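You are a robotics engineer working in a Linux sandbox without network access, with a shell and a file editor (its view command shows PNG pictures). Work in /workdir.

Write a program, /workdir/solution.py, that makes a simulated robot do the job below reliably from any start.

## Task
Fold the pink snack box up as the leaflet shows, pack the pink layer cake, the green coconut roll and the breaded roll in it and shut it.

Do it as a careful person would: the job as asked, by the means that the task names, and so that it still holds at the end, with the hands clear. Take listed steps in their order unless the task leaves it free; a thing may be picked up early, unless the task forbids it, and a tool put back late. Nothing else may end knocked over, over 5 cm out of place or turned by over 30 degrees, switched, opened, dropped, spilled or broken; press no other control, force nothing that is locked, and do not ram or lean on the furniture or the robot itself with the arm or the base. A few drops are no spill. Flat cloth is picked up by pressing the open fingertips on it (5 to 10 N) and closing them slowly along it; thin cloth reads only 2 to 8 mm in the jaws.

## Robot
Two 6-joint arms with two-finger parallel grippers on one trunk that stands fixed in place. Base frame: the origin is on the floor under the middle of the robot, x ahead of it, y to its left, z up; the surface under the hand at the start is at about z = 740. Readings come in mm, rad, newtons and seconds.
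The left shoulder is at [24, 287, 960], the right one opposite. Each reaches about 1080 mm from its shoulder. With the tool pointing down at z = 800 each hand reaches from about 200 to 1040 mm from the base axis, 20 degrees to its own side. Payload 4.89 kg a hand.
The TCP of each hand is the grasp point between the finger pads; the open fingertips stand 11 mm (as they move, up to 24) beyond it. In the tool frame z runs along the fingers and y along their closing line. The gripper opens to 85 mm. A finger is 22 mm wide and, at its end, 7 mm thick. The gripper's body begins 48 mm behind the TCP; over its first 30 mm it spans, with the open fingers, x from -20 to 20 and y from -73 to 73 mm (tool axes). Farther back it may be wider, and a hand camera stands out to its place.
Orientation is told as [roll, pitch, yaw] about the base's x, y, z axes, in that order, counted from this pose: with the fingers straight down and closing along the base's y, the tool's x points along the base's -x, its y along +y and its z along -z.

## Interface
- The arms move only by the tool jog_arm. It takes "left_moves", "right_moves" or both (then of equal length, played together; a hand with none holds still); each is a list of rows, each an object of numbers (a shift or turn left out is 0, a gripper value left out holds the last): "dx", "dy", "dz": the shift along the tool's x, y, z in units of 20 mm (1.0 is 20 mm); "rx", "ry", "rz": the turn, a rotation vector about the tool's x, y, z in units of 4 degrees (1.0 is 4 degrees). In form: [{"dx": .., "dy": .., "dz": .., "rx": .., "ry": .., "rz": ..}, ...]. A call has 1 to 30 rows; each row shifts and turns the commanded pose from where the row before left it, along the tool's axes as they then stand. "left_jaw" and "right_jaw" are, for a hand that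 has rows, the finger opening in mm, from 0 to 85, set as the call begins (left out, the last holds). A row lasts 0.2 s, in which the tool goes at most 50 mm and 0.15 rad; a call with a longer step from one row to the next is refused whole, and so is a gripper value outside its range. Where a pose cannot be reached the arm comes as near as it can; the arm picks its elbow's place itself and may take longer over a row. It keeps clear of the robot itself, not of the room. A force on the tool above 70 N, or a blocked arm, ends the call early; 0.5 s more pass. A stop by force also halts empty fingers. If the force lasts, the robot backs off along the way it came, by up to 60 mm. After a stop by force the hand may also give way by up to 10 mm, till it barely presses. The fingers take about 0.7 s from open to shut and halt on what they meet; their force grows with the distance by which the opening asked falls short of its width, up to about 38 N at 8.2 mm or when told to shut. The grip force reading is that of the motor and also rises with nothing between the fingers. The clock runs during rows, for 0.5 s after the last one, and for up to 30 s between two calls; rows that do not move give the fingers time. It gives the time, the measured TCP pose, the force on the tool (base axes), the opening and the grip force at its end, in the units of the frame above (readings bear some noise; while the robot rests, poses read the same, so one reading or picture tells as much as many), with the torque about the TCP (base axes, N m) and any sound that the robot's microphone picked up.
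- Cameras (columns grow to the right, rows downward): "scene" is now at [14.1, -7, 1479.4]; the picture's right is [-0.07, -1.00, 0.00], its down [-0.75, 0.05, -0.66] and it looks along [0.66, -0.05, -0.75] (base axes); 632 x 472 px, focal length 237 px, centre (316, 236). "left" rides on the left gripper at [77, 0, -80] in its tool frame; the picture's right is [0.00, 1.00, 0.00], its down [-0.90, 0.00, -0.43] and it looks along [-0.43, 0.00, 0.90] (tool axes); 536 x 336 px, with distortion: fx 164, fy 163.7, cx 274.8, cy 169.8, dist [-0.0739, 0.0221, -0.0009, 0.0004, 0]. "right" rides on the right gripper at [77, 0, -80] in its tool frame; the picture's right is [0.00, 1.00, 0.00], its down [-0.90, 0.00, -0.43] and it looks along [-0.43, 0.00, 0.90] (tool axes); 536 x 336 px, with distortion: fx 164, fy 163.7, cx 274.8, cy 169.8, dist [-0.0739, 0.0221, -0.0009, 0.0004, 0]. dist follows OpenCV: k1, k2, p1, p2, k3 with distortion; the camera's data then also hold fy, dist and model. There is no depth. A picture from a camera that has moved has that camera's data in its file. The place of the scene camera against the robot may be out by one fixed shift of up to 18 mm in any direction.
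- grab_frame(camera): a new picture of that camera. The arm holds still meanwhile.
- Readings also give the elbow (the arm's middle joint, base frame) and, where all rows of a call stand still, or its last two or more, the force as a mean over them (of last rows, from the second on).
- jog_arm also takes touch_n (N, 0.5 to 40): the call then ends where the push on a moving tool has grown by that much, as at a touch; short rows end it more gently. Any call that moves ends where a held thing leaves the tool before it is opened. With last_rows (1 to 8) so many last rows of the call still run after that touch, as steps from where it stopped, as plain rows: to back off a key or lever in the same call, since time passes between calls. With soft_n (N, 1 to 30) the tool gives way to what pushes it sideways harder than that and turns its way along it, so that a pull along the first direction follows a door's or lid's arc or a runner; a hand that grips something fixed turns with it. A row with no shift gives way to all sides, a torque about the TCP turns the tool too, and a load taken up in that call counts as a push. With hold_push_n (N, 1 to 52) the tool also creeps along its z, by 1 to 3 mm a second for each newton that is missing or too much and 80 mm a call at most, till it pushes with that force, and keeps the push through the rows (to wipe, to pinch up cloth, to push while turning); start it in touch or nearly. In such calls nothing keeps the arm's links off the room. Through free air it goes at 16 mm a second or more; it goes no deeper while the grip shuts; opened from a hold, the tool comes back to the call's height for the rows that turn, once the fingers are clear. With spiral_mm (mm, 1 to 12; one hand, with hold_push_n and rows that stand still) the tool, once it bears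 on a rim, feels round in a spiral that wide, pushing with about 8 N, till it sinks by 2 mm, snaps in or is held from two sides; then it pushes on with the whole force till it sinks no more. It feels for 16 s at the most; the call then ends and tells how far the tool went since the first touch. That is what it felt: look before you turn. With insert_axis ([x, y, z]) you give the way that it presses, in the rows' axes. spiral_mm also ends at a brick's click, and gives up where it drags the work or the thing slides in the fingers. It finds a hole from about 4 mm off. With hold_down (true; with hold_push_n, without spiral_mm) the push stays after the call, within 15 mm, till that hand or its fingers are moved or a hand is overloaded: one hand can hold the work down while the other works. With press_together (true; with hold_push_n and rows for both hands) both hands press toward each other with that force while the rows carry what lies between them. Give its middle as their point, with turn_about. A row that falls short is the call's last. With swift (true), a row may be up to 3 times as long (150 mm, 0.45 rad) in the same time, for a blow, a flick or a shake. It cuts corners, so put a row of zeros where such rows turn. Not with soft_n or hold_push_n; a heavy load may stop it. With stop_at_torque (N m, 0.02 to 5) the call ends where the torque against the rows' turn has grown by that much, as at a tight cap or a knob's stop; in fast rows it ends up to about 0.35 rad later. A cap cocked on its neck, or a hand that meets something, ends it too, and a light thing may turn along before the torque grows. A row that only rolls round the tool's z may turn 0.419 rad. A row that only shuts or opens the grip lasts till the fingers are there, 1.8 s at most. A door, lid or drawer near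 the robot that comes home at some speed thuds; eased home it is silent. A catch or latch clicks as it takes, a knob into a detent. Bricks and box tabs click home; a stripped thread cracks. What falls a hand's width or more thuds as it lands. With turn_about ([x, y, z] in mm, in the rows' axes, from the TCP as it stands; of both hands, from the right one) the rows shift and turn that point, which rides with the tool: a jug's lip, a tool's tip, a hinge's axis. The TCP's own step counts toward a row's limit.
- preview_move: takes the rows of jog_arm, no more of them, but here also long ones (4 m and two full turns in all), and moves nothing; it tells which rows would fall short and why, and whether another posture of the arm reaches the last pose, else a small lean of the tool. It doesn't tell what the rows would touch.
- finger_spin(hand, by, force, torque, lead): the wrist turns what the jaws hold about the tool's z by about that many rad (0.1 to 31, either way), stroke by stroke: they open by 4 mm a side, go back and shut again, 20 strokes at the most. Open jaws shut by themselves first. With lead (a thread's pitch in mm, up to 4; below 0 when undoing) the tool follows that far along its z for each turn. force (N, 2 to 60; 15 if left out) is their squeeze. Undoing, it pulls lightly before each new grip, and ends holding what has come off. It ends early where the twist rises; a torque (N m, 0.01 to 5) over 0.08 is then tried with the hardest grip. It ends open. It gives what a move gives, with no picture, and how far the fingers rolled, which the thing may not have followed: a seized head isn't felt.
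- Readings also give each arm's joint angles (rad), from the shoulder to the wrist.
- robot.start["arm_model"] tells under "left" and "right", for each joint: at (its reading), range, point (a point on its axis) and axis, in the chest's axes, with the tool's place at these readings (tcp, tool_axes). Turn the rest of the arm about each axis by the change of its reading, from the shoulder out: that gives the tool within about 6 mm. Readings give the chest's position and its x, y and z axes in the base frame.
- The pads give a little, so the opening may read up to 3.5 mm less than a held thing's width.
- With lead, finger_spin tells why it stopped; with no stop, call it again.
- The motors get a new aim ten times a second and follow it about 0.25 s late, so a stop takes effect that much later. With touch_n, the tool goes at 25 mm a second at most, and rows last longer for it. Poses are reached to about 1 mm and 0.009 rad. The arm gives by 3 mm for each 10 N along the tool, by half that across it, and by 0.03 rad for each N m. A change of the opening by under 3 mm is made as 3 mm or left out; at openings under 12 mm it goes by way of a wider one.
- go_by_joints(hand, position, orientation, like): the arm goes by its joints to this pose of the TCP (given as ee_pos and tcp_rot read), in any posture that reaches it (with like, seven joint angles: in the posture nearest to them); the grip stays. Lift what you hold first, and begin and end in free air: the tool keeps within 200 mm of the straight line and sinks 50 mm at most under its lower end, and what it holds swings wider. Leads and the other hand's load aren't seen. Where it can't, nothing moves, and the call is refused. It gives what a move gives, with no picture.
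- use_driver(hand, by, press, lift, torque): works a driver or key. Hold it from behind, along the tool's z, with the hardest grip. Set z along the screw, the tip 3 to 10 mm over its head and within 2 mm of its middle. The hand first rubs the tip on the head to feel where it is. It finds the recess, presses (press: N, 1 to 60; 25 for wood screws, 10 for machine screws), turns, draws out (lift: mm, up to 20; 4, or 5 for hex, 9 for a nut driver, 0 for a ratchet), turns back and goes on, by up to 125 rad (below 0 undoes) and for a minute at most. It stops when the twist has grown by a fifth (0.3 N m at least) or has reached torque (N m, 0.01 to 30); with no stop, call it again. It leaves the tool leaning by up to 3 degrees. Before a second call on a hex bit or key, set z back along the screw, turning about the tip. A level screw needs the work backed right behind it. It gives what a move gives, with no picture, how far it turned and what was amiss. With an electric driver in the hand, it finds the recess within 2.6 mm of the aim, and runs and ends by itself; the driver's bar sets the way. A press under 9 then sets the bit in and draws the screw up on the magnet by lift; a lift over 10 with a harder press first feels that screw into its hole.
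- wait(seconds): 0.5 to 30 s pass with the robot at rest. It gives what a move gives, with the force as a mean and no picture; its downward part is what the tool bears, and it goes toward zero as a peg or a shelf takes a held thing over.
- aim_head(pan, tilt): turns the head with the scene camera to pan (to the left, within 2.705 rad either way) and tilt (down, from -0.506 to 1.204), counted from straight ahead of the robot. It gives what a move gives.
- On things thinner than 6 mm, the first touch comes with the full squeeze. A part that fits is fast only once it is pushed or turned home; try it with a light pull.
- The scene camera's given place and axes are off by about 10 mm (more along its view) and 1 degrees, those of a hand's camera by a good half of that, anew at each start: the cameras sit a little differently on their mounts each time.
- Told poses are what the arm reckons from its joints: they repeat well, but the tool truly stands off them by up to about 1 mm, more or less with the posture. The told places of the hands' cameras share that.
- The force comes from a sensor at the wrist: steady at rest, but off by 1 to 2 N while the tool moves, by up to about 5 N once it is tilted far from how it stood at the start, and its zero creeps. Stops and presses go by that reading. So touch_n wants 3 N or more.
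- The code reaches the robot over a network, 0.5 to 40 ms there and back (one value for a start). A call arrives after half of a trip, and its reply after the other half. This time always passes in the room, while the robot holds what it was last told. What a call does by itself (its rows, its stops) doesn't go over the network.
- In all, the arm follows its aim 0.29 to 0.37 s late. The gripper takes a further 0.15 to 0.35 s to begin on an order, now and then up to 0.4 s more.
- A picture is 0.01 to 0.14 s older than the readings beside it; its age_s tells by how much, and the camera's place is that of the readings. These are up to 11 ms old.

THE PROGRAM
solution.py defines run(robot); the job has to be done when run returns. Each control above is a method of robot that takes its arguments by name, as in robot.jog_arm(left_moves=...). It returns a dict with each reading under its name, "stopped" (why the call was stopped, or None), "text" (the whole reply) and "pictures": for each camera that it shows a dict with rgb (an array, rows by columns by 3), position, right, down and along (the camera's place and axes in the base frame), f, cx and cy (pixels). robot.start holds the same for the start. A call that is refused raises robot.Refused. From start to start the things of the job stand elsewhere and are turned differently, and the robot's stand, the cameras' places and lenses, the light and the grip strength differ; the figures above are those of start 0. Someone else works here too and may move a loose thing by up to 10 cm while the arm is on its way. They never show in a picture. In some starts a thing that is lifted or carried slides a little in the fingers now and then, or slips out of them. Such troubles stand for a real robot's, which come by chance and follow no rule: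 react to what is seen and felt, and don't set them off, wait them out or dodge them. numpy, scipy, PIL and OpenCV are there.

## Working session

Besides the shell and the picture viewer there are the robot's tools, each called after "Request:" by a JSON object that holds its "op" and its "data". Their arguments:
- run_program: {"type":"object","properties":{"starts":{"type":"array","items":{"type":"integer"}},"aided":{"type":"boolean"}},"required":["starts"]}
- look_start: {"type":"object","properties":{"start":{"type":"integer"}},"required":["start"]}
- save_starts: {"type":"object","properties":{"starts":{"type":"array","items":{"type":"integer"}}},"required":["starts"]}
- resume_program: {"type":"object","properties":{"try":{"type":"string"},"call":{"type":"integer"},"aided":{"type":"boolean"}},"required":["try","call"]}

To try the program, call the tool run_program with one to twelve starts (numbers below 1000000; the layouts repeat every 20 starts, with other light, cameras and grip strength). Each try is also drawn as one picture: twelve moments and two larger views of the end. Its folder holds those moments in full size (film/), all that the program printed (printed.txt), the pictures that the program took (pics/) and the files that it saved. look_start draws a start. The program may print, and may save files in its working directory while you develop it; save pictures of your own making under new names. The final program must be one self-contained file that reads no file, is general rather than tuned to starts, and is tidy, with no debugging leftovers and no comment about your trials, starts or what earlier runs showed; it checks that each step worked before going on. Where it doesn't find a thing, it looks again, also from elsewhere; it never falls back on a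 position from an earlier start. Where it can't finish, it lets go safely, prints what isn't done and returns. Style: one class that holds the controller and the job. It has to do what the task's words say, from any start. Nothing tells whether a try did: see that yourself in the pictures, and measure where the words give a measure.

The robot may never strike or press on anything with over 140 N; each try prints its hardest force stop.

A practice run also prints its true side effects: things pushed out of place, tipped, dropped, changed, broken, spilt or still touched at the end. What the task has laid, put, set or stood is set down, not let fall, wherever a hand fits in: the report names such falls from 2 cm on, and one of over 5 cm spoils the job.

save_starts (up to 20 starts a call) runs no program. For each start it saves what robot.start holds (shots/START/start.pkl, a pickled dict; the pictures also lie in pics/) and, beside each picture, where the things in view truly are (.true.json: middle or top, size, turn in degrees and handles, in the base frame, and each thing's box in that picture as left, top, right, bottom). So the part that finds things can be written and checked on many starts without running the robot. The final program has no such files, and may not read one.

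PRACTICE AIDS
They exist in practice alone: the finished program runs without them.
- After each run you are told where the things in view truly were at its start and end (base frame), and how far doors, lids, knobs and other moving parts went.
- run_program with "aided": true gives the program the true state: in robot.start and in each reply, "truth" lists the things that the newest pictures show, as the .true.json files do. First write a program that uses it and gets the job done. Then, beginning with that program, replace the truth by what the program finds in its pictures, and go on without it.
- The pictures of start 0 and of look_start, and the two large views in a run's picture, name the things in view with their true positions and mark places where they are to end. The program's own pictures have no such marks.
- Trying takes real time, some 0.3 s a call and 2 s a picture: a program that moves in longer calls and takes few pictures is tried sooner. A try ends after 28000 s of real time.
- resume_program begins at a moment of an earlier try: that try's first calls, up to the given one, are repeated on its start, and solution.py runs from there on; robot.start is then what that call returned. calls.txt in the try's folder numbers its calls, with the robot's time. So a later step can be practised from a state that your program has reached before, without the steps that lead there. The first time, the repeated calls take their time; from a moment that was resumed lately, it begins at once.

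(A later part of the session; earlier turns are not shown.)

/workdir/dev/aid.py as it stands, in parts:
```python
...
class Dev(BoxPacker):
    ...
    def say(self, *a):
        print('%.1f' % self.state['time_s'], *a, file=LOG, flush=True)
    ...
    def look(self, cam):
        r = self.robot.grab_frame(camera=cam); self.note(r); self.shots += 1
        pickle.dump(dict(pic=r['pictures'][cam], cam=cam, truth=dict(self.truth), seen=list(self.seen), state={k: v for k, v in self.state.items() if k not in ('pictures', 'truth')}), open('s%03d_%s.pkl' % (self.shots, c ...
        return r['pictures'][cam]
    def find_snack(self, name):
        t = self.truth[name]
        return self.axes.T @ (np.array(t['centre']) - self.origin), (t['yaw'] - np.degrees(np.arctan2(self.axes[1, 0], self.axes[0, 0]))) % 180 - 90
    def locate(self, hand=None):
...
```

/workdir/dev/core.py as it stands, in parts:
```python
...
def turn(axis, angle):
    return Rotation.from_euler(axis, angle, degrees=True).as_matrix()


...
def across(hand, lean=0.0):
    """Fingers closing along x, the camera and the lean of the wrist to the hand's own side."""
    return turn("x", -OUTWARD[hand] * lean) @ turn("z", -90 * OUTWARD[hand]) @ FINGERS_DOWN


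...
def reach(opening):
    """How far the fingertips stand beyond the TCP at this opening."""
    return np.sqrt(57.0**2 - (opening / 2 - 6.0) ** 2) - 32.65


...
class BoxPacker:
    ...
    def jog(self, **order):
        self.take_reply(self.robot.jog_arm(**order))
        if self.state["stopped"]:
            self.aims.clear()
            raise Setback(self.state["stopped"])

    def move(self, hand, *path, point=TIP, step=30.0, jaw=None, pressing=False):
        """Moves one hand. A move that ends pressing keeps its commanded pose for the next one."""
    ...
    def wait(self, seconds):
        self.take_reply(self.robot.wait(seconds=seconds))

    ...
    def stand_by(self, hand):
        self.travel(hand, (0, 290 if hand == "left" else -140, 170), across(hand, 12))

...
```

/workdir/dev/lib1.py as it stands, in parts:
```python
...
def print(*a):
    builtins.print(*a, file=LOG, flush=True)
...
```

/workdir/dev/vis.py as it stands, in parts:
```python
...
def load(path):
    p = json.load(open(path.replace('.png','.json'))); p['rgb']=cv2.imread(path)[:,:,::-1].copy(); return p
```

```bash
cd /workdir; ls runs/051_start7 runs/051_start7/film; tail -12 runs/051_start7/all.txt; tail -5 runs/051_start7/calls.txt; cat runs/051_start7/printed.txt | head; grep -l "grip\|jaw" runs/*/log.txt; cat runs/044_start0/log.txt | cut -c1-160
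```

```text
runs/051_start7:
all.txt
calls.txt
film
film.png
log.txt
pics
printed.txt
s001_right.pkl
solution.py

runs/051_start7/film:
00_0s.png
01_25s.png
02_62s.png
03_85s.png
04_119s.png
05_169s.png
06_214s.png
07_300s.png
08_371s.png
09_463s.png
10_636s.png
11_692s.png
58 679.2 l [  2.6 237.1 101.5] e[0. 0. 0.] f[ 2.  -1.8 -0.3] r [  71.7 -271.     7.3] e[0. 0. 0.] f[-1.   0.3  0.8]
59 680.2 l [  2.6 237.1 101.5] e[0. 0. 0.] f[ 2.2 -1.7 -0.2] r [  71.7 -271.     7.3] e[0. 0. 0.] f[-1.   0.   0.7]
60 681.5 l [  2.7 237.1 101.5] e[0. 0. 0.] f[ 2.  -1.8 -0.2] r [  71.7 -271.     7.3] e[0. 0. 0.] f[-1.   0.5  0.7]
61 682.5 l [  2.6 237.1 101.5] e[0. 0. 0.] f[ 2.3 -2.  -0.2] r [  71.7 -271.     7.3] e[0. 0. 0.] f[-0.7  0.5  0.6]
62 684.0 l [  2.6 237.1 101.5] e[0. 0. 0.] f[ 2.1 -1.6 -0.1] r [  71.7 -271.     7.4] e[0. 0. 0.] f[-0.9  0.4  0.6]
63 685.0 l [  2.7 237.1 101.5] e[0. 0. 0.] f[ 2.4 -1.8 -0.2] r [  71.7 -271.     7.4] e[0. 0. 0.] f[-0.8  0.2  0.6]
64 686.0 l [  2.6 237.1 101.5] e[0. 0. 0.] f[ 2.2 -1.7 -0.3] r [  71.7 -271.     7.4] e[0. 0. 0.] f[-1.2  0.3  0.5]
65 687.0 l [  2.7 237.1 101.5] e[0. 0. 0.] f[ 2.2 -1.7 -0.2] r [  71.7 -271.     7.4] e[0. 0. 0.] f[-0.8  0.4  0.9]
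66 688.0 l [  2.7 237.1 101.5] e[0. 0. 0.] f[ 2.1 -1.8 -0.2] r [  71.7 -271.     7.4] e[0. 0. 0.] f[-0.8  0.3  0.7]
67 689.3 l [  2.7 237.1 101.5] e[0. 0. 0.] f[ 2.1 -1.8 -0.2] r [  71.7 -271.     7.4] e[0. 0. 0.] f[-0.9  0.2  0.5]
68 690.3 l [  2.6 237.1 101.5] e[0. 0. 0.] f[ 2.1 -1.9 -0.3] r [  71.7 -271.     7.4] e[0. 0. 0.] f[-1.   0.3  0.6]
69 692.5 l [  2.7 237.1 101.5] e[0. 0. 0.] f[ 2.2 -2.  -0.3] r [  71.7 -271.     7.8] e[0. 0. 0.] f[-0.9  0.4  0.5]
369 687.0 s wait
370 688.0 s wait
371 689.3 s jog_arm
372 690.3 s wait
373 692.5 s jog_arm
Traceback (most recent call last):
  File "solution.py", line 497, in run
    b.set_jaw(w); rd('%s %s' % (name[:5], w)); b.set_jaw(38)
    ~~~~~~~~~^^^
  File "solution.py", line 347, in set_jaw
    self.jog(right_moves=[{}], right_jaw=float(opening))
runs/018_start19/log.txt
runs/027_start19/log.txt
runs/050_start2/log.txt
runs/050_start7/log.txt
510.6 swung -0.4,-8.5,109.7 L 1,2,1 R -1,-0,17 BW=91 LS=90 RS=89 LBE=95 RBE=95 LID=52 LW=95 RW=95 FL=63 (605,71,2)
512.1 shut -0.2,7.4,93.6 L -5,11,12 R -1,-7,14 LID=54 FL=59 (605,71,1)
513.4 shut -0.0,6.9,90.9 L -8,20,22 R 1,-16,11 BW=89 LID=59 FL=51
514.5 shut -0.1,8.1,86.0 L -8,27,22 R 1,-24,9 BW=84 LBE=92 RBE=91 LID=68 FL=37
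515.6 shut -0.1,6.3,82.5 L -8,28,26 R 1,-33,8 LBE=89 RBE=89 LID=70 FL=28
516.9 shut 0.3,-4.8,64.7 L -0,1,3 R 0,-1,-1 BW=90 LID=82 LW=94 RW=95 FL=-42 (604,82,1)
518.5 shut 0.5,-6.0,54.3 L 0,2,3 R -0,-2,-1 LID=89 FL=-55
519.6 shut 0.3,-5.9,51.7 L -1,2,7 R 1,-1,0 LID=91 FL=-56
520.9 free 0.3,-5.8,51.2 L -1,2,6 R -0,-1,0 FL=-59
530.0 fwd 0.8,-7.6,58.3 L -0,3,22 R 0,-2,16 BW=90 LBE=90 RBE=90 LID=86 FL=35 (605,82,1)
531.1 fwd 0.9,-7.8,58.3 L -1,9,21 R 1,-3,16 LBE=94 RBE=94
532.2 fwd 1.1,-8.4,58.0 L -4,14,22 R 1,-3,15 BW=91 LBE=108 RBE=107 LID=85 FL=36
533.4 fwd 1.6,-10.8,58.2 L -1,15,22 R 1,-3,14 LBE=113 RBE=112 FL=35
535.4 press 1.5,-10.7,58.1 L -1,-1,15 R 1,-2,14 FL=35
551.4 end -0.2,311.1,129.9 L -1,-0,1 R 0,-1,14 LBE=115 RBE=115 FL=39
555.9 snap a BW=50 LBE=90 LID=52 FW=89 WT=92 FL=7 (605,85,1)
555.9 snap s 
```

View /workdir/runs/051_start7/film.png

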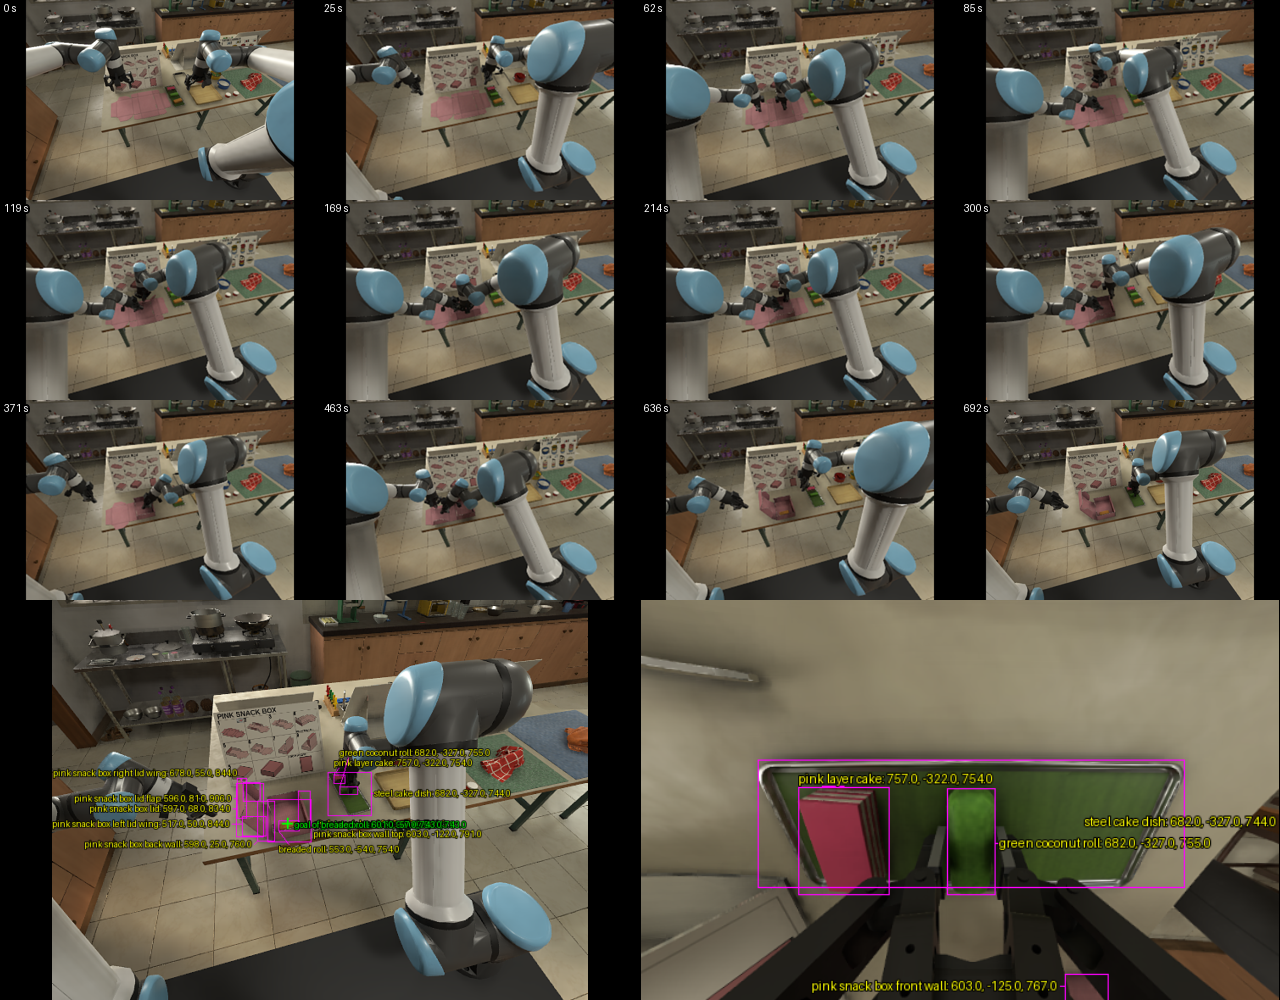

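```bash
cd /workdir; cat runs/048_start0/log.txt | cut -c1-160; sed -n '/^def run/,$p' runs/048_start0/solution.py
```

```text
501.0 pink layer cake 34 34.4 0.0 [-0.2 -0.1  0.1]
504.6 pink layer cake 32 32.5 0.0 [-0.1 -0.2  0.1]
508.2 pink layer cake 31 31.6 0.5 [ 0.1 -0.2  0.3]
511.7 pink layer cake 30 29.1 1.4 [ 0.2 -0.1  0.3]
517.1 lifted [565.0, -247.0, 769.0] 29.1 1.6 [ 0.3  1.  -1. ]
517.1 snap p BW=46 LS=90 RS=89 LBE=95 LID=20 WT=91 LW=95 RW=95 FL=63 (605,71,1)
529.4 green coconut roll 32 31.9 0.0 [ 0.1 -0.1  0.3]
532.9 green coconut roll 30 30.0 0.1 [-0.1 -0.1  0.4]
536.5 green coconut roll 29 29.1 0.9 [0.  0.2 0.4]
540.1 green coconut roll 28 25.5 3.1 [ 0.1 -0.   0.5]
545.4 lifted [640.0, -241.0, 770.0] 25.5 3.0 [-0.3  0.1 -1.3]
545.4 snap g FW=89
558.1 breaded roll 34 34.4 0.1 [-0.3 -0.5  0. ]
561.7 breaded roll 32 32.5 0.1 [-0.3 -0.4 -0.1]
565.2 breaded roll 31 31.9 0.9 [-0.2 -0.4 -0.2]
568.8 breaded roll 30 30.0 1.4 [ 0.2 -0.6  0.1]
574.2 lifted [715.0, -236.0, 769.0] 30.0 1.6 [-0.6 -0.3 -1.2]
574.2 snap b 
579.2 TEXT ['stopped in row 5 (right hand): the held thing left the tool; the commanded pose is now the measured one']
def run(robot):
    b = Dev(robot); b.locate()
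    for n, w in (('pink layer cake', 32), ('green coconut roll', 30), ('breaded roll', 32)):
        t = b.truth[n]; p = b.axes.T @ (np.array(t['centre']) - b.origin)
        yaw = t['yaw'] + 90 - np.degrees(np.arctan2(b.axes[1, 0], b.axes[0, 0]))
        pt = np.array([0, 0, reach(31)])
        b.travel('right', (p[0], p[1], 8), turn('z', yaw) @ across('right'), pt, jaw=55)
        b.wait(1); b.zero_force('right')
        for j in (w + 2, w, w - 1, w - 2):
            b.jog(right_moves=[{}] * 2, right_jaw=w + 8)
            b.jog(right_moves=[{}] * 5, right_jaw=j)
            b.say(n, j, b.state['right_gripper_width'], b.state['right_finger_force'], b.force('right'))
            if b.state['right_finger_force'] > 3: break
        b.shift('right', (0, 0, 15), step=3); b.wait(3)
        b.say('lifted', b.truth[n]['centre'], b.state['right_gripper_width'], b.state['right_finger_force'], b.force('right'))
        b.snap('right', n[0])
        b.shift('right', (0, 0, -15), step=3)
        b.jog(right_moves=[{}] * 3, right_jaw=50)
    b.stand_by('right')
```

```bash
cd /workdir; cat > /tmp/r.py <<'E'
def run(robot):
    b = Dev(robot); b.locate(); b.axes = np.eye(3)
    b.stand_by('left'); b.stand_by('right'); b.look('right')
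    rd = lambda: (b.state['right_gripper_width'], b.state['right_finger_force'])
    for name, w in (('green coconut roll', 30), ('pink layer cake', 32), ('breaded roll', 32)):
        for d in (1, 1.5, 2, 1.5, 2, 2.5):
            o = []
            try:
                place, yaw = b.find_snack(name)
                tips = np.array([0, 0, reach(30)]); axes = turn('z', yaw) @ across('right')
                if d == 1: b.move('right', ((*place[:2], 60), axes), point=tips, jaw=50)
                b.move('right', ((*place[:2], 8), axes), point=tips, step=15)
                b.jog(right_moves=[{}], right_jaw=w - d); o.append(rd()); b.wait(.5); o.append(rd())
                b.move('right', (*place[:2], 22), (place[0], place[1] + 60, 22), (*place[:2], 22), point=tips, step=15); o.append(rd())
                o.append(b.find_snack(name)[0] - place)
                b.move('right', (*place[:2], 8), point=tips, step=4); o.append(rd())
            except Setback as e: o.append('STOP'); o.append(rd())
            b.say(name[:5], w - d, *o)
            b.jog(right_moves=[{}], right_jaw=w + 8)
        b.move('right', (*place[:2], 60), point=tips)
E
dev/mk < /tmp/r.py
```

```text
(no output)
```

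Request:
{"op": "run_program", "data": {"starts": [3,4,5,6], "aided": true}}

```text
start 3: the program ran to its end; ended at 166 s after 119 calls; force stops 0; side effects: none; picture: runs/052_start3/film.png
truly, at the start (base frame, mm): pink snack box middle [628.0, 57.0, 741.0], turned 28.0 degrees; pink layer cake middle [580.0, -240.0, 754.0], turned -94.0 degrees; pink snack box inside top [627.0, 58.0, 743.0], turned 28.0 degrees; green coconut roll middle [655.0, -239.0, 755.0], turned -90.0 degrees; breaded roll middle [730.0, -239.0, 755.0], turned -86.0 degrees; pink snack box lid middle [543.0, 214.0, 741.0], turned to -0.0 degrees (shut 90.0, open 0.0); pink snack box back wall middle [584.0, 138.0, 741.0], turned to -0.0 degrees (shut 90.0, open 0.0); pink snack box left lid wing middle [453.0, 169.0, 741.0], turned to 0.0 degrees (shut 90.0, open 0.0); pink snack box left back ear middle [486.0, 84.0, 741.0], turned to 0.0 degrees (shut 90.0, open 0.0); pink snack box lid flap middle [504.0, 286.0, 741.0], turned to 0.0 degrees (shut 90.0, open 0.0); pink snack box right lid wing middle [630.0, 264.0, 741.0], turned to 0.0 degrees (shut 90.0, open 0.0); pink snack box right back ear middle [682.0, 190.0, 741.0], turned to 0.0 degrees (shut 90.0, open 0.0); steel cake dish middle [655.0, -239.0, 744.0], turned -90.0 degrees; pink snack box left side middle [529.0, 4.0, 741.0], turned to -0.0 degrees (shut 90.0, open 0.0); pink snack box right side middle [726.0, 110.0, 741.0], turned to -0.0 degrees (shut 90.0, open 0.0); square bamboo tray middle [638.0, -480.0, 751.0], turned -90.0 degrees
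truly, at the end (base frame, mm): pink snack box middle [628.0, 57.0, 741.0], turned 28.0 degrees; pink layer cake middle [580.0, -240.0, 754.0], turned -94.0 degrees; pink snack box inside top [627.0, 58.0, 743.0], turned 28.0 degrees; green coconut roll middle [655.0, -240.0, 755.0], turned -90.0 degrees; breaded roll middle [730.0, -240.0, 755.0], turned -86.0 degrees; steel cake dish middle [655.0, -239.0, 744.0], turned -90.0 degrees; pink snack box inner wall middle [698.0, -73.0, 741.0], turned to -0.0 degrees (shut 90.0, open 0.0); pink snack box right lid wing middle [630.0, 264.0, 741.0], turned to 0.0 degrees (shut 90.0, open 0.0); pink snack box wall top middle [685.0, -49.0, 741.0], turned to -0.0 degrees (shut 90.0, open 0.0); pink snack box front wall middle [671.0, -24.0, 741.0], turned to -0.0 degrees (shut 90.0, open 0.0); pink snack box lid flap middle [504.0, 286.0, 741.0], turned to 0.0 degrees (shut 90.0, open 0.0); pink snack box left front ear middle [573.0, -77.0, 741.0], turned to -0.0 degrees (shut 90.0, open 0.0); pink snack box lid middle [543.0, 214.0, 741.0], turned to -0.0 degrees (shut 90.0, open 0.0); carrier handle middle [881.0, -370.0, 748.0], turned -90.0 degrees; pink snack box right back ear middle [682.0, 190.0, 741.0], turned to 0.0 degrees (shut 90.0, open 0.0); square bamboo tray middle [638.0, -480.0, 751.0], turned -90.0 degrees
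truly, parts that move: pink snack box lid turns from 90 (shut) to 0 (open) degrees: -0 at the start, -0 to -0 on the way, -0 at the end; pink snack box back wall turns from 90 (shut) to 0 (open) degrees: -0 at the start, -0 to -0 on the way, -0 at the end; pink snack box left lid wing turns from 90 (shut) to 0 (open) degrees: 0 at the start, 0 to 0 on the way, 0 at the end; pink snack box left back ear turns from 90 (shut) to 0 (open) degrees: 0 at the start, 0 to 0 on the way, 0 at the end; pink snack box lid flap turns from 90 (shut) to 0 (open) degrees: 0 at the start, 0 to 0 on the way, 0 at the end; pink snack box right lid wing turns from 90 (shut) to 0 (open) degrees: 0 at the start, 0 to 0 on the way, 0 at the end; pink snack box right back ear turns from 90 (shut) to 0 (open) degrees: 0 at the start, 0 to 0 on the way, 0 at the end; pink snack box left side turns from 90 (shut) to 0 (open) degrees: -0 at the start, -0 to -0 on the way, -0 at the end

start 4: the program ran to its end; ended at 169 s after 116 calls; force stops 0; side effects: none; picture: runs/052_start4/film.png
truly, at the start (base frame, mm): pink snack box middle [656.0, 20.0, 741.0], turned 5.0 degrees; pink layer cake middle [719.0, -253.0, 754.0], turned 81.0 degrees; pink snack box inside top [656.0, 22.0, 743.0], turned 5.0 degrees; green coconut roll middle [645.0, -247.0, 755.0], turned 85.0 degrees; breaded roll middle [570.0, -241.0, 755.0], turned 89.0 degrees; pink snack box lid middle [640.0, 198.0, 741.0], turned to -0.0 degrees (shut 90.0, open 0.0); pink snack box back wall middle [648.0, 112.0, 741.0], turned to -0.0 degrees (shut 90.0, open 0.0); pink snack box lid flap middle [632.0, 279.0, 741.0], turned to 0.0 degrees (shut 90.0, open 0.0); pink snack box left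 lid wing middle [539.0, 192.0, 741.0], turned to 0.0 degrees (shut 90.0, open 0.0); pink snack box right lid wing middle [740.0, 210.0, 741.0], turned to 0.0 degrees (shut 90.0, open 0.0); pink snack box left back ear middle [537.0, 101.0, 741.0], turned to 0.0 degrees (shut 90.0, open 0.0); pink snack box right back ear middle [759.0, 121.0, 741.0], turned to 0.0 degrees (shut 90.0, open 0.0); pink snack box left side middle [545.0, 10.0, 741.0], turned to -0.0 degrees (shut 90.0, open 0.0); pink snack box right side middle [768.0, 31.0, 741.0], turned to -0.0 degrees (shut 90.0, open 0.0); square bamboo tray middle [638.0, -480.0, 751.0], turned -90.0 degrees; leaflet middle [924.0, 40.0, 873.0], turned -90.0 degrees
truly, at the end (base frame, mm): pink snack box middle [656.0, 20.0, 741.0], turned 5.0 degrees; pink layer cake middle [722.0, -263.0, 754.0], turned 81.0 degrees; pink snack box inside top [656.0, 22.0, 743.0], turned 5.0 degrees; green coconut roll middle [648.0, -242.0, 755.0], turned 86.0 degrees; breaded roll middle [572.0, -239.0, 755.0], turned 90.0 degrees; steel cake dish middle [646.0, -245.0, 744.0], turned 86.0 degrees; pink snack box inner wall middle [670.0, -127.0, 741.0], turned to -0.0 degrees (shut 90.0, open 0.0); pink snack box left front ear middle [554.0, -82.0, 741.0], turned to -0.0 degrees (shut 90.0, open 0.0); pink snack box wall top middle [667.0, -99.0, 741.0], turned to -0.0 degrees (shut 90.0, open 0.0); pink snack box lid flap middle [632.0, 279.0, 741.0], turned to 0.0 degrees (shut 90.0, open 0.0); pink snack box front wall middle [665.0, -71.0, 741.0], turned to -0.0 degrees (shut 90.0, open 0.0); pink snack box lid middle [640.0, 198.0, 741.0], turned to -0.0 degrees (shut 90.0, open 0.0); pink snack box right lid wing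 middle [740.0, 210.0, 741.0], turned to 0.0 degrees (shut 90.0, open 0.0); pink snack box left lid wing middle [539.0, 192.0, 741.0], turned to 0.0 degrees (shut 90.0, open 0.0); square bamboo tray middle [638.0, -480.0, 751.0], turned -90.0 degrees; pink snack box left side middle [545.0, 10.0, 741.0], turned to -0.0 degrees (shut 90.0, open 0.0)
truly, parts that move: pink snack box lid turns from 90 (shut) to 0 (open) degrees: -0 at the start, -0 to -0 on the way, -0 at the end; pink snack box back wall turns from 90 (shut) to 0 (open) degrees: -0 at the start, -0 to -0 on the way, -0 at the end; pink snack box lid flap turns from 90 (shut) to 0 (open) degrees: 0 at the start, 0 to 0 on the way, 0 at the end; pink snack box left lid wing turns from 90 (shut) to 0 (open) degrees: 0 at the start, 0 to 0 on the way, 0 at the end; pink snack box right lid wing turns from 90 (shut) to 0 (open) degrees: 0 at the start, 0 to 0 on the way, 0 at the end; pink snack box left back ear turns from 90 (shut) to 0 (open) degrees: 0 at the start, 0 to 0 on the way, 0 at the end; pink snack box right back ear turns from 90 (shut) to 0 (open) degrees: 0 at the start, 0 to 0 on the way, 0 at the end; pink snack box left side turns from 90 (shut) to 0 (open) degrees: -0 at the start, -0 to -0 on the way, -0 at the end

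start 5: the program ran to its end; ended at 175 s after 113 calls; force stops 0; side effects: kue lapis broken; picture: runs/052_start5/film.png
truly, at the start (base frame, mm): pink snack box middle [655.0, 16.0, 741.0], turned 29.0 degrees; pink layer cake middle [562.0, -246.0, 754.0], turned -98.0 degrees; pink snack box inside top [654.0, 17.0, 743.0], turned 29.0 degrees; green coconut roll middle [636.0, -251.0, 755.0], turned -94.0 degrees; breaded roll middle [711.0, -256.0, 755.0], turned -90.0 degrees; pink snack box left back ear middle [513.0, 42.0, 741.0], turned to 0.0 degrees (shut 90.0, open 0.0); pink snack box back wall middle [611.0, 96.0, 741.0], turned to -0.0 degrees (shut 90.0, open 0.0); pink snack box left lid wing middle [480.0, 126.0, 741.0], turned to 0.0 degrees (shut 90.0, open 0.0); pink snack box lid middle [569.0, 172.0, 741.0], turned to -0.0 degrees (shut 90.0, open 0.0); pink snack box left side middle [557.0, -38.0, 741.0], turned to -0.0 degrees (shut 90.0, open 0.0); square bamboo tray middle [638.0, -480.0, 751.0], turned -90.0 degrees; pink snack box lid flap middle [530.0, 244.0, 741.0], turned to 0.0 degrees (shut 90.0, open 0.0); pink snack box right back ear middle [709.0, 149.0, 741.0], turned to 0.0 degrees (shut 90.0, open 0.0); pink snack box right lid wing middle [656.0, 223.0, 741.0], turned to 0.0 degrees (shut 90.0, open 0.0); steel cake dish middle [636.0, -251.0, 744.0], turned -94.0 degrees; pink snack box right side middle [753.0, 69.0, 741.0], turned to -0.0 degrees (shut 90.0, open 0.0)
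truly, at the end (base frame, mm): pink snack box middle [655.0, 16.0, 741.0], turned 29.0 degrees; pink layer cake middle [595.0, -281.0, 760.0], turned -94.0 degrees; pink snack box inside top [654.0, 17.0, 743.0], turned 29.0 degrees; green coconut roll middle [644.0, -271.0, 755.0], turned -88.0 degrees; breaded roll middle [707.0, -268.0, 755.0], turned -87.0 degrees; steel cake dish middle [633.0, -270.0, 744.0], turned -91.0 degrees; pink snack box inner wall middle [726.0, -114.0, 741.0], turned to -0.0 degrees (shut 90.0, open 0.0); pink snack box wall top middle [713.0, -90.0, 741.0], turned to -0.0 degrees (shut 90.0, open 0.0); pink snack box left front ear middle [601.0, -119.0, 741.0], turned to -0.0 degrees (shut 90.0, open 0.0); pink snack box right lid wing middle [656.0, 223.0, 741.0], turned to 0.0 degrees (shut 90.0, open 0.0); pink snack box front wall middle [699.0, -65.0, 741.0], turned to -0.0 degrees (shut 90.0, open 0.0); square bamboo tray middle [638.0, -480.0, 751.0], turned -90.0 degrees; pink snack box lid flap middle [530.0, 244.0, 741.0], turned to 0.0 degrees (shut 90.0, open 0.0); pink snack box lid middle [569.0, 172.0, 741.0], turned to -0.0 degrees (shut 90.0, open 0.0); pink snack box right back ear middle [709.0, 149.0, 741.0], turned to 0.0 degrees (shut 90.0, open 0.0); carrier handle middle [880.0, -370.0, 748.0], turned -90.0 degrees
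truly, parts that move: pink snack box left back ear turns from 90 (shut) to 0 (open) degrees: 0 at the start, 0 to 0 on the way, 0 at the end; pink snack box back wall turns from 90 (shut) to 0 (open) degrees: -0 at the start, -0 to -0 on the way, -0 at the end; pink snack box left lid wing turns from 90 (shut) to 0 (open) degrees: 0 at the start, 0 to 0 on the way, 0 at the end; pink snack box lid turns from 90 (shut) to 0 (open) degrees: -0 at the start, -0 to -0 on the way, -0 at the end; pink snack box left side turns from 90 (shut) to 0 (open) degrees: -0 at the start, -0 to -0 on the way, -0 at the end; pink snack box lid flap turns from 90 (shut) to 0 (open) degrees: 0 at the start, 0 to 0 on the way, 0 at the end; pink snack box right back ear turns from 90 (shut) to 0 (open) degrees: 0 at the start, 0 to 0 on the way, 0 at the end; pink snack box right lid wing turns from 90 (shut) to 0 (open) degrees: 0 at the start, 0 to 0 on the way, 0 at the end

start 6: the program ran to its end; ended at 171 s after 119 calls; force stops 0; side effects: none; picture: runs/052_start6/film.png
truly, at the start (base frame, mm): pink snack box middle [665.0, 69.0, 741.0], turned 10.0 degrees; pink layer cake middle [576.0, -213.0, 754.0], turned -96.0 degrees; pink snack box inside top [664.0, 70.0, 743.0], turned 10.0 degrees; green coconut roll middle [651.0, -216.0, 755.0], turned -92.0 degrees; breaded roll middle [725.0, -219.0, 755.0], turned -88.0 degrees; pink snack box left back ear middle [540.0, 140.0, 741.0], turned to 0.0 degrees (shut 90.0, open 0.0); pink snack box left lid wing middle [535.0, 231.0, 741.0], turned to 0.0 degrees (shut 90.0, open 0.0); pink snack box left side middle [555.0, 50.0, 741.0], turned to -0.0 degrees (shut 90.0, open 0.0); pink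 snack box back wall middle [649.0, 159.0, 741.0], turned to -0.0 degrees (shut 90.0, open 0.0); steel cake dish middle [651.0, -216.0, 744.0], turned -92.0 degrees; pink snack box lid middle [635.0, 245.0, 741.0], turned to -0.0 degrees (shut 90.0, open 0.0); pink snack box lid flap middle [622.0, 325.0, 741.0], turned to 0.0 degrees (shut 90.0, open 0.0); square bamboo tray middle [638.0, -480.0, 751.0], turned -90.0 degrees; pink snack box left front ear middle [570.0, -41.0, 741.0], turned to -0.0 degrees (shut 90.0, open 0.0); pink snack box right lid wing middle [734.0, 264.0, 741.0], turned to 0.0 degrees (shut 90.0, open 0.0); pink snack box right back ear middle [760.0, 177.0, 741.0], turned to 0.0 degrees (shut 90.0, open 0.0)
truly, at the end (base frame, mm): pink snack box middle [665.0, 69.0, 741.0], turned 10.0 degrees; pink layer cake middle [577.0, -216.0, 754.0], turned -96.0 degrees; pink snack box inside top [664.0, 70.0, 743.0], turned 10.0 degrees; green coconut roll middle [651.0, -216.0, 755.0], turned -92.0 degrees; breaded roll middle [725.0, -222.0, 755.0], turned -88.0 degrees; steel cake dish middle [651.0, -216.0, 744.0], turned -92.0 degrees; pink snack box inner wall middle [689.0, -77.0, 741.0], turned to -0.0 degrees (shut 90.0, open 0.0); pink snack box wall top middle [685.0, -50.0, 741.0], turned to -0.0 degrees (shut 90.0, open 0.0); pink snack box lid flap middle [622.0, 325.0, 741.0], turned to 0.0 degrees (shut 90.0, open 0.0); pink snack box front wall middle [680.0, -22.0, 741.0], turned to -0.0 degrees (shut 90.0, open 0.0); pink snack box right lid wing middle [734.0, 264.0, 741.0], turned to 0.0 degrees (shut 90.0, open 0.0); pink snack box lid middle [635.0, 245.0, 741.0], turned to -0.0 degrees (shut 90.0, open 0.0); pink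 snack box right front ear middle [790.0, -4.0, 741.0], turned to -0.0 degrees (shut 90.0, open 0.0); pink snack box left front ear middle [570.0, -41.0, 741.0], turned to -0.0 degrees (shut 90.0, open 0.0); carrier handle middle [880.0, -370.0, 748.0], turned -90.0 degrees; pink snack box left lid wing middle [535.0, 231.0, 741.0], turned to 0.0 degrees (shut 90.0, open 0.0)
truly, parts that move: pink snack box left back ear turns from 90 (shut) to 0 (open) degrees: 0 at the start, 0 to 0 on the way, 0 at the end; pink snack box left lid wing turns from 90 (shut) to 0 (open) degrees: 0 at the start, 0 to 0 on the way, 0 at the end; pink snack box left side turns from 90 (shut) to 0 (open) degrees: -0 at the start, -0 to -0 on the way, -0 at the end; pink snack box back wall turns from 90 (shut) to 0 (open) degrees: -0 at the start, -0 to -0 on the way, -0 at the end; pink snack box lid turns from 90 (shut) to 0 (open) degrees: -0 at the start, -0 to -0 on the way, -0 at the end; pink snack box lid flap turns from 90 (shut) to 0 (open) degrees: 0 at the start, 0 to 0 on the way, 0 at the end; pink snack box left front ear turns from 90 (shut) to 0 (open) degrees: -0 at the start, -0 to -0 on the way, -0 at the end; pink snack box right lid wing turns from 90 (shut) to 0 (open) degrees: 0 at the start, 0 to 0 on the way, 0 at the end
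```

```bash
cd /workdir; for i in 4 3 2 1; do dev/pr $i 120 | grep -v TEXT; done
```

```text
/workdir/runs/052_start3
17.8 green 29 (29.6, 0.4) (29.6, 1.3) (29.6, 0.9) [ 0. 0. 14.] (29.6, 0.9)
26.0 green 28.5 (29.2, 1.5) (28.8, 1.1) (28.8, 0.7) [ 0. -1. 15.] (29.2, 1.0)
33.8 green 28 (28.4, 0.8) (28.4, 1.1) (28.4, 0.8) [ 0. 0. 15.] (28.4, 0.8)
42.0 green 28.5 (28.4, 1.1) (28.4, 1.4) (28.4, 0.5) [ 0. 0. 15.] (28.4, 1.0)
50.1 green 28 (26.8, 1.6) (26.8, 1.8) (26.8, 1.7) [ 0. -1. 13.] (26.8, 2.1)
58.3 green 27.5 (25.2, 4.0) (25.2, 3.7) (25.2, 3.4) [-1. -1. 14.] (25.2, 3.5)
69.4 pink 31 (31.2, 0.2) (31.6, 1.2) (31.6, 0.7) [ 0. 2. 13.] (31.2, 0.2)
77.8 pink 30.5 (30.8, 1.3) (30.8, 1.5) (30.8, 1.2) [ 0. -1. 14.] (30.8, 1.4)
86.0 pink 30 (30, 0.8) (30, 1.0) (30, 0.9) [ 0. -1. 15.] (30, 1.3)
94.2 pink 30.5 (31.2, 0.3) (31.2, 1.1) (31.2, 0.7) [ 0. 0. 13.] (31.2, 1.0)
102.1 pink 30 (30.4, 1.1) (30.4, 0.9) (30.4, 0.8) [ 0. 0. 14.] (30.4, 0.7)
110.5 pink 29.5 (29.6, 1.3) (29.6, 1.0) (29.6, 1.2) [ 0. 1. 13.] STOP (29.6, 1.3)
122.2 bread 31 (30.8, 1.0) (30.8, 0.5) (31.2, 0.9) [ 0. 0. 14.] (30.8, 0.9)
130.5 bread 30.5 (29.2, 1.0) (29.2, 1.4) (29.2, 1.2) [ 0. 1. 13.] (29.2, 0.8)
138.7 bread 30 (30.4, 1.2) (30.4, 0.9) (30.4, 1.2) [-1. -1. 13.] (30.4, 1.0)
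146.9 bread 30.5 (30.4, 0.4) (30.4, 1.4) (30.4, 0.3) [ 0. 1. 14.] (30.8, 0.9)
155.3 bread 30 (28.8, 1.3) (29.2, 1.7) (28.8, 1.3) [ 1. 1. 14.] (28.8, 1.4)
163.7 bread 29.5 (28.4, 2.0) (28.4, 2.1) (28.4, 2.3) [ 0. 0. 14.] (28.4, 2.1)
/workdir/runs/052_start4
18.2 green 29 (29.6, 0.4) (29.6, 0.0) (29.6, 0.7) [ 1. 1. 13.] (29.6, 0.4)
26.7 green 28.5 (28.8, 1.4) (28.8, 1.2) (28.8, 0.9) [ 0. 0. 14.] (28.8, 1.6)
35.2 green 28 (28, 1.3) (28, 1.5) (28, 1.0) [ 0. 1. 13.] (28, 1.5)
43.8 green 28.5 (28.4, 1.0) (28.4, 1.4) (28.4, 1.0) [ 0. 2. 13.] (28.4, 1.1)
52.1 green 28 (27.2, 2.0) (27.2, 1.6) (27.2, 2.1) [ 0. 0. 13.] (27.2, 1.7)
60.8 green 27.5 (27.2, 1.6) (27.2, 1.8) (27.2, 1.7) [ 0. -1. 14.] (27.2, 1.6)
72.5 pink 31 (31.2, 0.9) (31.2, 1.1) (31.2, 0.9) [ 0. 1. 14.] (31.2, 1.0)
80.8 pink 30.5 (30.4, 0.7) (30.4, 1.0) (30.4, 0.8) [-1. 0. 14.] (30.4, 1.3)
89.6 pink 30 (29.2, 1.7) (29.2, 1.9) (29.2, 1.5) [ 0. 0. 15.] (29.2, 1.3)
97.7 pink 30.5 (29.2, 1.5) (29.2, 1.3) (29.2, 1.6) [ 1. 0. 15.] (29.2, 1.5)
102.0 pink 30 STOP (29.6, 0.0)
110.5 pink 29.5 (29.6, 0.0) (29.6, 0.0) (29.6, 0.0) [ -1. -11. 0.] (29.6, 0.0)
122.9 bread 31 (30.8, 1.2) (30.8, 0.6) (31.2, 0.6) [ 0. 1. 13.] (30.8, 0.3)
131.6 bread 30.5 (29.2, 1.6) (29.2, 1.6) (29.2, 1.3) [ 1. 0. 13.] (29.2, 1.6)
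140.1 bread 30 (30.4, 0.7) (30.4, 0.7) (30.4, 1.0) [ 1. 0. 14.] (30.4, 1.1)
148.8 bread 30.5 (30.4, 0.7) (30.4, 1.2) (30.4, 1.0) [ 0. 0. 14.] (30.4, 0.8)
157.6 bread 30 (29.2, 1.5) (29.2, 1.4) (29.2, 1.7) [ 0. -2. 14.] (29.2, 1.9)
166.3 bread 29.5 (28.8, 1.8) (28.8, 2.0) (28.8, 1.7) [ 1. 0. 13.] (28.8, 1.9)
/workdir/runs/052_start5
17.5 green 29 (29.6, 1.0) (29.2, 0.9) (29.2, 0.5) [ 0. 0. 14.] (29.2, 1.0)
25.7 green 28.5 (28.9, 1.1) (28.9, 1.7) (28.9, 1.0) [ 0. -1. 13.] (28.9, 1.1)
33.9 green 28 (28.5, 1.2) (28.5, 1.3) (28.5, 1.4) [ 0. 1. 15.] (28.5, 1.0)
42.0 green 28.5 (28.9, 1.4) (28.9, 1.3) (28.9, 0.9) [ 0. -1. 14.] (28.9, 0.9)
50.2 green 28 (28.5, 1.4) (28.5, 1.3) (28.5, 0.9) [ 0. -1. 14.] (28.5, 1.0)
58.3 green 27.5 (28.1, 1.3) (28.1, 0.8) (28.1, 1.4) [ 0. 0. 14.] (28.1, 1.6)
73.7 pink 31 (36.3, 2.1) (36.3, 2.4) (31.4, 0.3) [ 14. -16. -2.] (34, 3.5)
82.6 pink 30.5 STOP (34.8, 1.9)
100.0 pink 30 (34.8, 0.2) (34.8, 0.2) (30.3, 0.1) [ 3. -9. 1.] (31.8, 2.2)
109.5 pink 30.5 (31.1, 1.5) (31.1, 1.4) (30.3, 0.0) [ 3. -2. 9.] (30.3, 0.0)
117.7 pink 30 (30.3, 0.2) (30.3, 0.1) (30.3, 0.0) [0. 0. 0.] (30.3, 0.1)
125.8 pink 29.5 (29.2, 0.1) (29.2, 0.1) (29.2, 0.0) [0. 0. 0.] (29.2, 0.2)
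137.0 bread 31 (31.8, 0.9) (31.8, 0.9) (31.8, 0.8) [ 0. 0. 13.] (31.4, 0.5)
140.7 bread 30.5 STOP (40, 1.1)
148.9 bread 30 (30.7, 1.2) (30.7, 1.3) (30.7, 0.9) [-1. 1. 14.] (30.7, 1.5)
156.8 bread 30.5 (31.1, 1.2) (31.1, 0.9) (31.1, 0.7) [-1. -1. 14.] (31.1, 1.5)
164.8 bread 30 (30.7, 1.1) (30.7, 0.8) (30.7, 1.1) [ 0. 1. 13.] (30.7, 1.0)
172.8 bread 29.5 (29.6, 1.9) (29.6, 1.7) (29.6, 0.8) [ 0. 1. 15.] (29.6, 1.3)
/workdir/runs/052_start6
18.2 green 29 (29.6, 0.3) (29.6, 0.6) (29.6, 1.1) [ 0. -1. 14.] (29.6, 0.3)
26.6 green 28.5 (29.2, 0.7) (29.2, 0.8) (28.7, 1.0) [ 0. 0. 14.] (28.7, 1.0)
35.0 green 28 (28.4, 0.9) (28.4, 1.1) (28.4, 1.0) [ 0. -1. 13.] (28.4, 1.6)
43.4 green 28.5 (28.4, 0.9) (28.4, 0.9) (28.4, 1.4) [ 0. 2. 13.] (28.4, 0.9)
52.1 green 28 (26.9, 2.6) (26.9, 2.5) (26.9, 2.5) [ 0. 0. 13.] (26.9, 2.2)
60.3 green 27.5 (26.4, 3.2) (26.4, 2.5) (26.4, 2.4) [ 0. 0. 14.] (26.4, 3.3)
71.7 pink 31 (31.3, 0.4) (31.6, 0.8) (31.6, 0.6) [-1. -2. 12.] (31.3, 0.5)
80.1 pink 30.5 (30.8, 1.4) (30.8, 1.0) (30.8, 1.0) [ 0. 0. 14.] (30.8, 1.1)
88.5 pink 30 (29.9, 0.9) (29.9, 1.1) (29.9, 1.1) [ 0. 1. 14.] (29.9, 1.5)
96.9 pink 30.5 (31.3, 0.2) (31.3, 0.8) (31.3, 0.7) [ 0. -1. 14.] (31.3, 1.1)
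105.3 pink 30 (30.4, 1.3) (30.4, 1.0) (30.4, 1.4) [ 0. 1. 14.] (30.4, 0.9)
113.8 pink 29.5 (29.9, 1.0) (29.9, 1.1) (29.9, 0.9) [ 0. -1. 15.] (29.9, 1.5)
125.7 bread 31 (30.8, 0.5) (31.3, 0.6) (31.3, 1.1) [ 0. 0. 13.] (30.8, 0.7)
134.3 bread 30.5 (29.2, 1.5) (29.2, 2.3) (28.7, 2.5) [-1. -1. 13.] (28.7, 2.3)
142.8 bread 30 (30.4, 0.7) (29.9, 1.3) (29.9, 0.3) [ 0. 0. 14.] (29.9, 0.9)
151.2 bread 30.5 (30.4, 1.0) (30.4, 1.1) (30.4, 0.8) [ 0. -1. 12.] (30.4, 0.9)
159.6 bread 30 (28.7, 2.6) (28.7, 1.7) (28.7, 2.8) [-1. -1. 14.] (28.7, 2.3)
168.2 bread 29.5 (29.9, 1.0) (29.9, 1.1) (29.9, 1.1) [ 0. -1. 13.] (29.9, 0.6)
```

```bash
cd /workdir; sed -n '40,54p' runs/052_start5/all.txt | sed 's/l \[.*\] r \[/r [/'; ls runs/052_start5/film; python3 -c "
import pickle,cv2
d=pickle.load(open('runs/052_start5/s001_right.pkl','rb')); print(d['truth']['pink layer cake'], d['truth']['steel cake dish'], d['state']['time_s'])
"; sed -n '68,82p' runs/052_start4/all.txt | sed 's/l \[.*\] r \[/r [/'; grep TEXT runs/052_start[345]/log.txt | cut -c1-150
```

```text
40 58.3 r [ -21.8 -269.     7.4] e[ 0.2 -0.  -0.2] f[-0.4  0.   1.4]
41 59.5 r [ -21.8 -269.     7.4] e[0. 0. 0.] f[-0.1 -0.3  0.7]
42 60.6 r [ -22.5 -268.8   59.4] e[-0.5  0.2 -0.2] f[ 0.  -0.2  0.2]
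43 61.8 r [ -92.8 -261.8   59.3] e[ 0.2  0.2 -0.3] f[ 0.7 -0.7  0.5]
44 63.2 r [ -90.9 -261.9   12.7] e[2.1 0.1 5.1] f[ 2.9 -1.  12.3]
45 68.8 r [ -92.1 -262.1    9.6] e[0. 0. 0.] f[ 2.  -0.3  6.8]
46 69.9 r [ -92.1 -262.1    9.6] e[0. 0. 0.] f[ 2.2 -0.7  6.7]
47 72.3 r [ -94.5 -262.    20.2] e[-1.5  0.  -1.4] f[-0.8  1.6  2.6]
48 73.7 r [ -89.6 -262.8   13.7] e[ 3.4 -0.8  6.1] f[ 2.4 -0.8 15.1]
49 76.3 r [ -89.9 -262.4   16. ] e[0. 0. 0.] f[ 0.1 -0.1  1.9]
50 77.5 r [ -76.9 -276.5    2.4] e[-1.9  1.5 -5.2] f[ 2.6  1.5 10.6]
51 82.6 r [ -77.9 -277.1    4.1] e[0. 0. 0.] f[-0.6  0.   3.3]
52 88.7 r [ -77.9 -276.6    4.9] e[0. 0. 0.] f[-0.3 -0.3  3.3]
53 89.5 r [ -70.4 -287.3    6.6] e[-0.4 -0.3 -1. ] f[-1.   2.2  3.3]
54 95.1 r [ -69.7 -287.3    6.9] e[0. 0. 0.] f[-0.5  0.2  3.6]
00_0s.png
01_13s.png
02_30s.png
03_41s.png
04_57s.png
05_69s.png
06_89s.png
07_103s.png
08_124s.png
09_141s.png
10_166s.png
11_175s.png
{'name': 'pink layer cake', 'centre': [562.0, -246.0, 754.0], 'size': [66.0, 32.0, 21.0], 'yaw': -98.0, 'tilt': 0, 'foot_top_z': [744.0, 765.0]} {'name': 'steel cake dish', 'centre': [636.0, -251.0, 744.0], 'size': [100.0, 250.0, 8.0], 'yaw': -94.0, 'tilt': 0, 'foot_top_z': [740.0, 748.0]} 8.2
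68 99.9 r [  67.5 -272.     7.6] e[-0.5  0.  -0. ] f[-0.1  0.   0.3]
69 102.0 r [  67.6 -271.9    6.8] e[0. 0. 0.] f[-0.5  0.5  0.1]
70 103.3 r [  67.6 -271.9    6.8] e[0. 0. 0.] f[-0.4  0.4  0.1]
71 104.2 r [  67.5 -271.9    7.6] e[-0.5  0.1 -0. ] f[-0.4  0.3 -0.2]
72 105.5 r [  67.5 -271.9    7.6] e[0. 0. 0.] f[-0.5  0.1 -0.3]
73 106.5 r [  67.5 -271.9    7.6] e[0. 0. 0.] f[-0.3  0.2 -0.2]
74 109.0 r [  68.1 -272.8   21.8] e[ 0.1 -0.8  0.2] f[0.3 1.4 0.1]
75 110.5 r [  68.8 -271.8    7.4] e[ 0.8  0.2 -0.2] f[-0.8  0.4  0.1]
76 111.8 r [  67.4 -271.5    7.5] e[0. 0. 0.] f[-0.5  0.7  0.1]
77 112.9 r [  68.2 -271.7   59.8] e[0.2 0.3 0.2] f[-0.2 -0.6 -0.7]
78 115.1 r [ -84.8 -258.7   59.8] e[0.2 0.3 0.2] f[-0.5 -0.2 -0.7]
79 116.6 r [ -84.8 -259.6    8. ] e[ 0.2 -0.6  0.4] f[-0.6  1.1  0. ]
80 117.9 r [ -84.8 -259.6    8. ] e[0. 0. 0.] f[-0.7  1.   0.2]
81 118.9 r [ -84.8 -259.6    8. ] e[0. 0. 0.] f[-0.6  0.9 -0.2]
82 121.4 r [ -85.3 -258.5   21.2] e[-0.3  0.5 -0.4] f[-0.5  0.4 -0.9]
runs/052_start3/log.txt:110.5 TEXT ['stopped in row 4 (right hand): the held thing left the tool; the commanded pose is now the measured one']
runs/052_start4/log.txt:102.0 TEXT ['stopped in row 1 (right hand): the held thing left the tool; the commanded pose is now the measured one']
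runs/052_start5/log.txt:82.6 TEXT ['stopped in row 1 (right hand): the held thing left the tool; the commanded pose is now the measured one']
runs/052_start5/log.txt:140.7 TEXT ['stopped in row 1 (right hand): the held thing left the tool; the commanded pose is now the measured one']
```

```bash
cd /workdir; cat > /tmp/r.py <<'E'
def run(robot):
    b = Dev(robot); b.locate(); b.axes = np.eye(3)
    N = ('green coconut roll', 'pink layer cake', 'breaded roll', 'pink snack box', 'steel cake dish')
    was = {}
    def chk(hand):
        for n in N:
            if n not in b.seen: continue
            p = np.array([*b.truth[n]['centre'], b.truth[n]['yaw']])
            if n in was and np.abs(p - was[n]).max() > 1.5: b.say('MOVED', n, was[n], p, hand, b.state[hand + '_ee_pos'])
            was[n] = p
    chk('left'); b.stand_by('left'); chk('left'); b.stand_by('right'); b.look('right'); chk('right')
    for name in N[:3]:
        for z in (150, 120, 90, 70, 50, 35, 22, 8, 150):
            place, yaw = b.find_snack(name)
            tips = np.array([0, 0, reach(30)]); axes = turn('z', yaw) @ across('right')
            b.move('right', ((*place[:2], z), axes), point=tips, jaw=55); chk('right')
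E
dev/mk < /tmp/r.py
```

```text
(no output)
```

Request:
{"op": "run_program", "data": {"starts": [5], "aided": true}}

```text
start 5: the program ran to its end; ended at 35 s after 32 calls; force stops 0; side effects: none; picture: runs/053_start5/film.png
truly, at the start (base frame, mm): pink snack box middle [655.0, 16.0, 741.0], turned 29.0 degrees; pink layer cake middle [562.0, -246.0, 754.0], turned -98.0 degrees; pink snack box inside top [654.0, 17.0, 743.0], turned 29.0 degrees; green coconut roll middle [636.0, -251.0, 755.0], turned -94.0 degrees; breaded roll middle [711.0, -256.0, 755.0], turned -90.0 degrees; pink snack box left back ear middle [513.0, 42.0, 741.0], turned to 0.0 degrees (shut 90.0, open 0.0); pink snack box back wall middle [611.0, 96.0, 741.0], turned to -0.0 degrees (shut 90.0, open 0.0); pink snack box left lid wing middle [480.0, 126.0, 741.0], turned to 0.0 degrees (shut 90.0, open 0.0); pink snack box lid middle [569.0, 172.0, 741.0], turned to -0.0 degrees (shut 90.0, open 0.0); pink snack box left side middle [557.0, -38.0, 741.0], turned to -0.0 degrees (shut 90.0, open 0.0); square bamboo tray middle [638.0, -480.0, 751.0], turned -90.0 degrees; pink snack box lid flap middle [530.0, 244.0, 741.0], turned to 0.0 degrees (shut 90.0, open 0.0); pink snack box right back ear middle [709.0, 149.0, 741.0], turned to 0.0 degrees (shut 90.0, open 0.0); pink snack box right lid wing middle [656.0, 223.0, 741.0], turned to 0.0 degrees (shut 90.0, open 0.0); steel cake dish middle [636.0, -251.0, 744.0], turned -94.0 degrees; pink snack box right side middle [753.0, 69.0, 741.0], turned to -0.0 degrees (shut 90.0, open 0.0)
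truly, at the end (base frame, mm): pink snack box middle [655.0, 16.0, 741.0], turned 29.0 degrees; pink layer cake middle [562.0, -246.0, 754.0], turned -98.0 degrees; pink snack box inside top [654.0, 17.0, 743.0], turned 29.0 degrees; green coconut roll middle [636.0, -251.0, 755.0], turned -94.0 degrees; breaded roll middle [711.0, -256.0, 755.0], turned -90.0 degrees; steel cake dish middle [636.0, -251.0, 744.0], turned -94.0 degrees; pink snack box right lid wing middle [656.0, 223.0, 741.0], turned to 0.0 degrees (shut 90.0, open 0.0); pink snack box inner wall middle [726.0, -114.0, 741.0], turned to -0.0 degrees (shut 90.0, open 0.0); pink snack box lid flap middle [530.0, 244.0, 741.0], turned to 0.0 degrees (shut 90.0, open 0.0); pink snack box wall top middle [713.0, -90.0, 741.0], turned to -0.0 degrees (shut 90.0, open 0.0); pink snack box left front ear middle [601.0, -119.0, 741.0], turned to -0.0 degrees (shut 90.0, open 0.0); pink snack box lid middle [569.0, 172.0, 741.0], turned to -0.0 degrees (shut 90.0, open 0.0); pink snack box right back ear middle [709.0, 149.0, 741.0], turned to 0.0 degrees (shut 90.0, open 0.0); pink snack box front wall middle [699.0, -65.0, 741.0], turned to -0.0 degrees (shut 90.0, open 0.0); square bamboo tray middle [638.0, -480.0, 751.0], turned -90.0 degrees; pink snack box back wall middle [611.0, 96.0, 741.0], turned to -0.0 degrees (shut 90.0, open 0.0)
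truly, parts that move: pink snack box left back ear turns from 90 (shut) to 0 (open) degrees: 0 at the start, 0 to 0 on the way, 0 at the end; pink snack box back wall turns from 90 (shut) to 0 (open) degrees: -0 at the start, -0 to -0 on the way, -0 at the end; pink snack box left lid wing turns from 90 (shut) to 0 (open) degrees: 0 at the start, 0 to 0 on the way, 0 at the end; pink snack box lid turns from 90 (shut) to 0 (open) degrees: -0 at the start, -0 to -0 on the way, -0 at the end; pink snack box left side turns from 90 (shut) to 0 (open) degrees: -0 at the start, -0 to -0 on the way, -0 at the end; pink snack box lid flap turns from 90 (shut) to 0 (open) degrees: 0 at the start, 0 to 0 on the way, 0 at the end; pink snack box right back ear turns from 90 (shut) to 0 (open) degrees: 0 at the start, 0 to 0 on the way, 0 at the end; pink snack box right lid wing turns from 90 (shut) to 0 (open) degrees: 0 at the start, 0 to 0 on the way, 0 at the end
```

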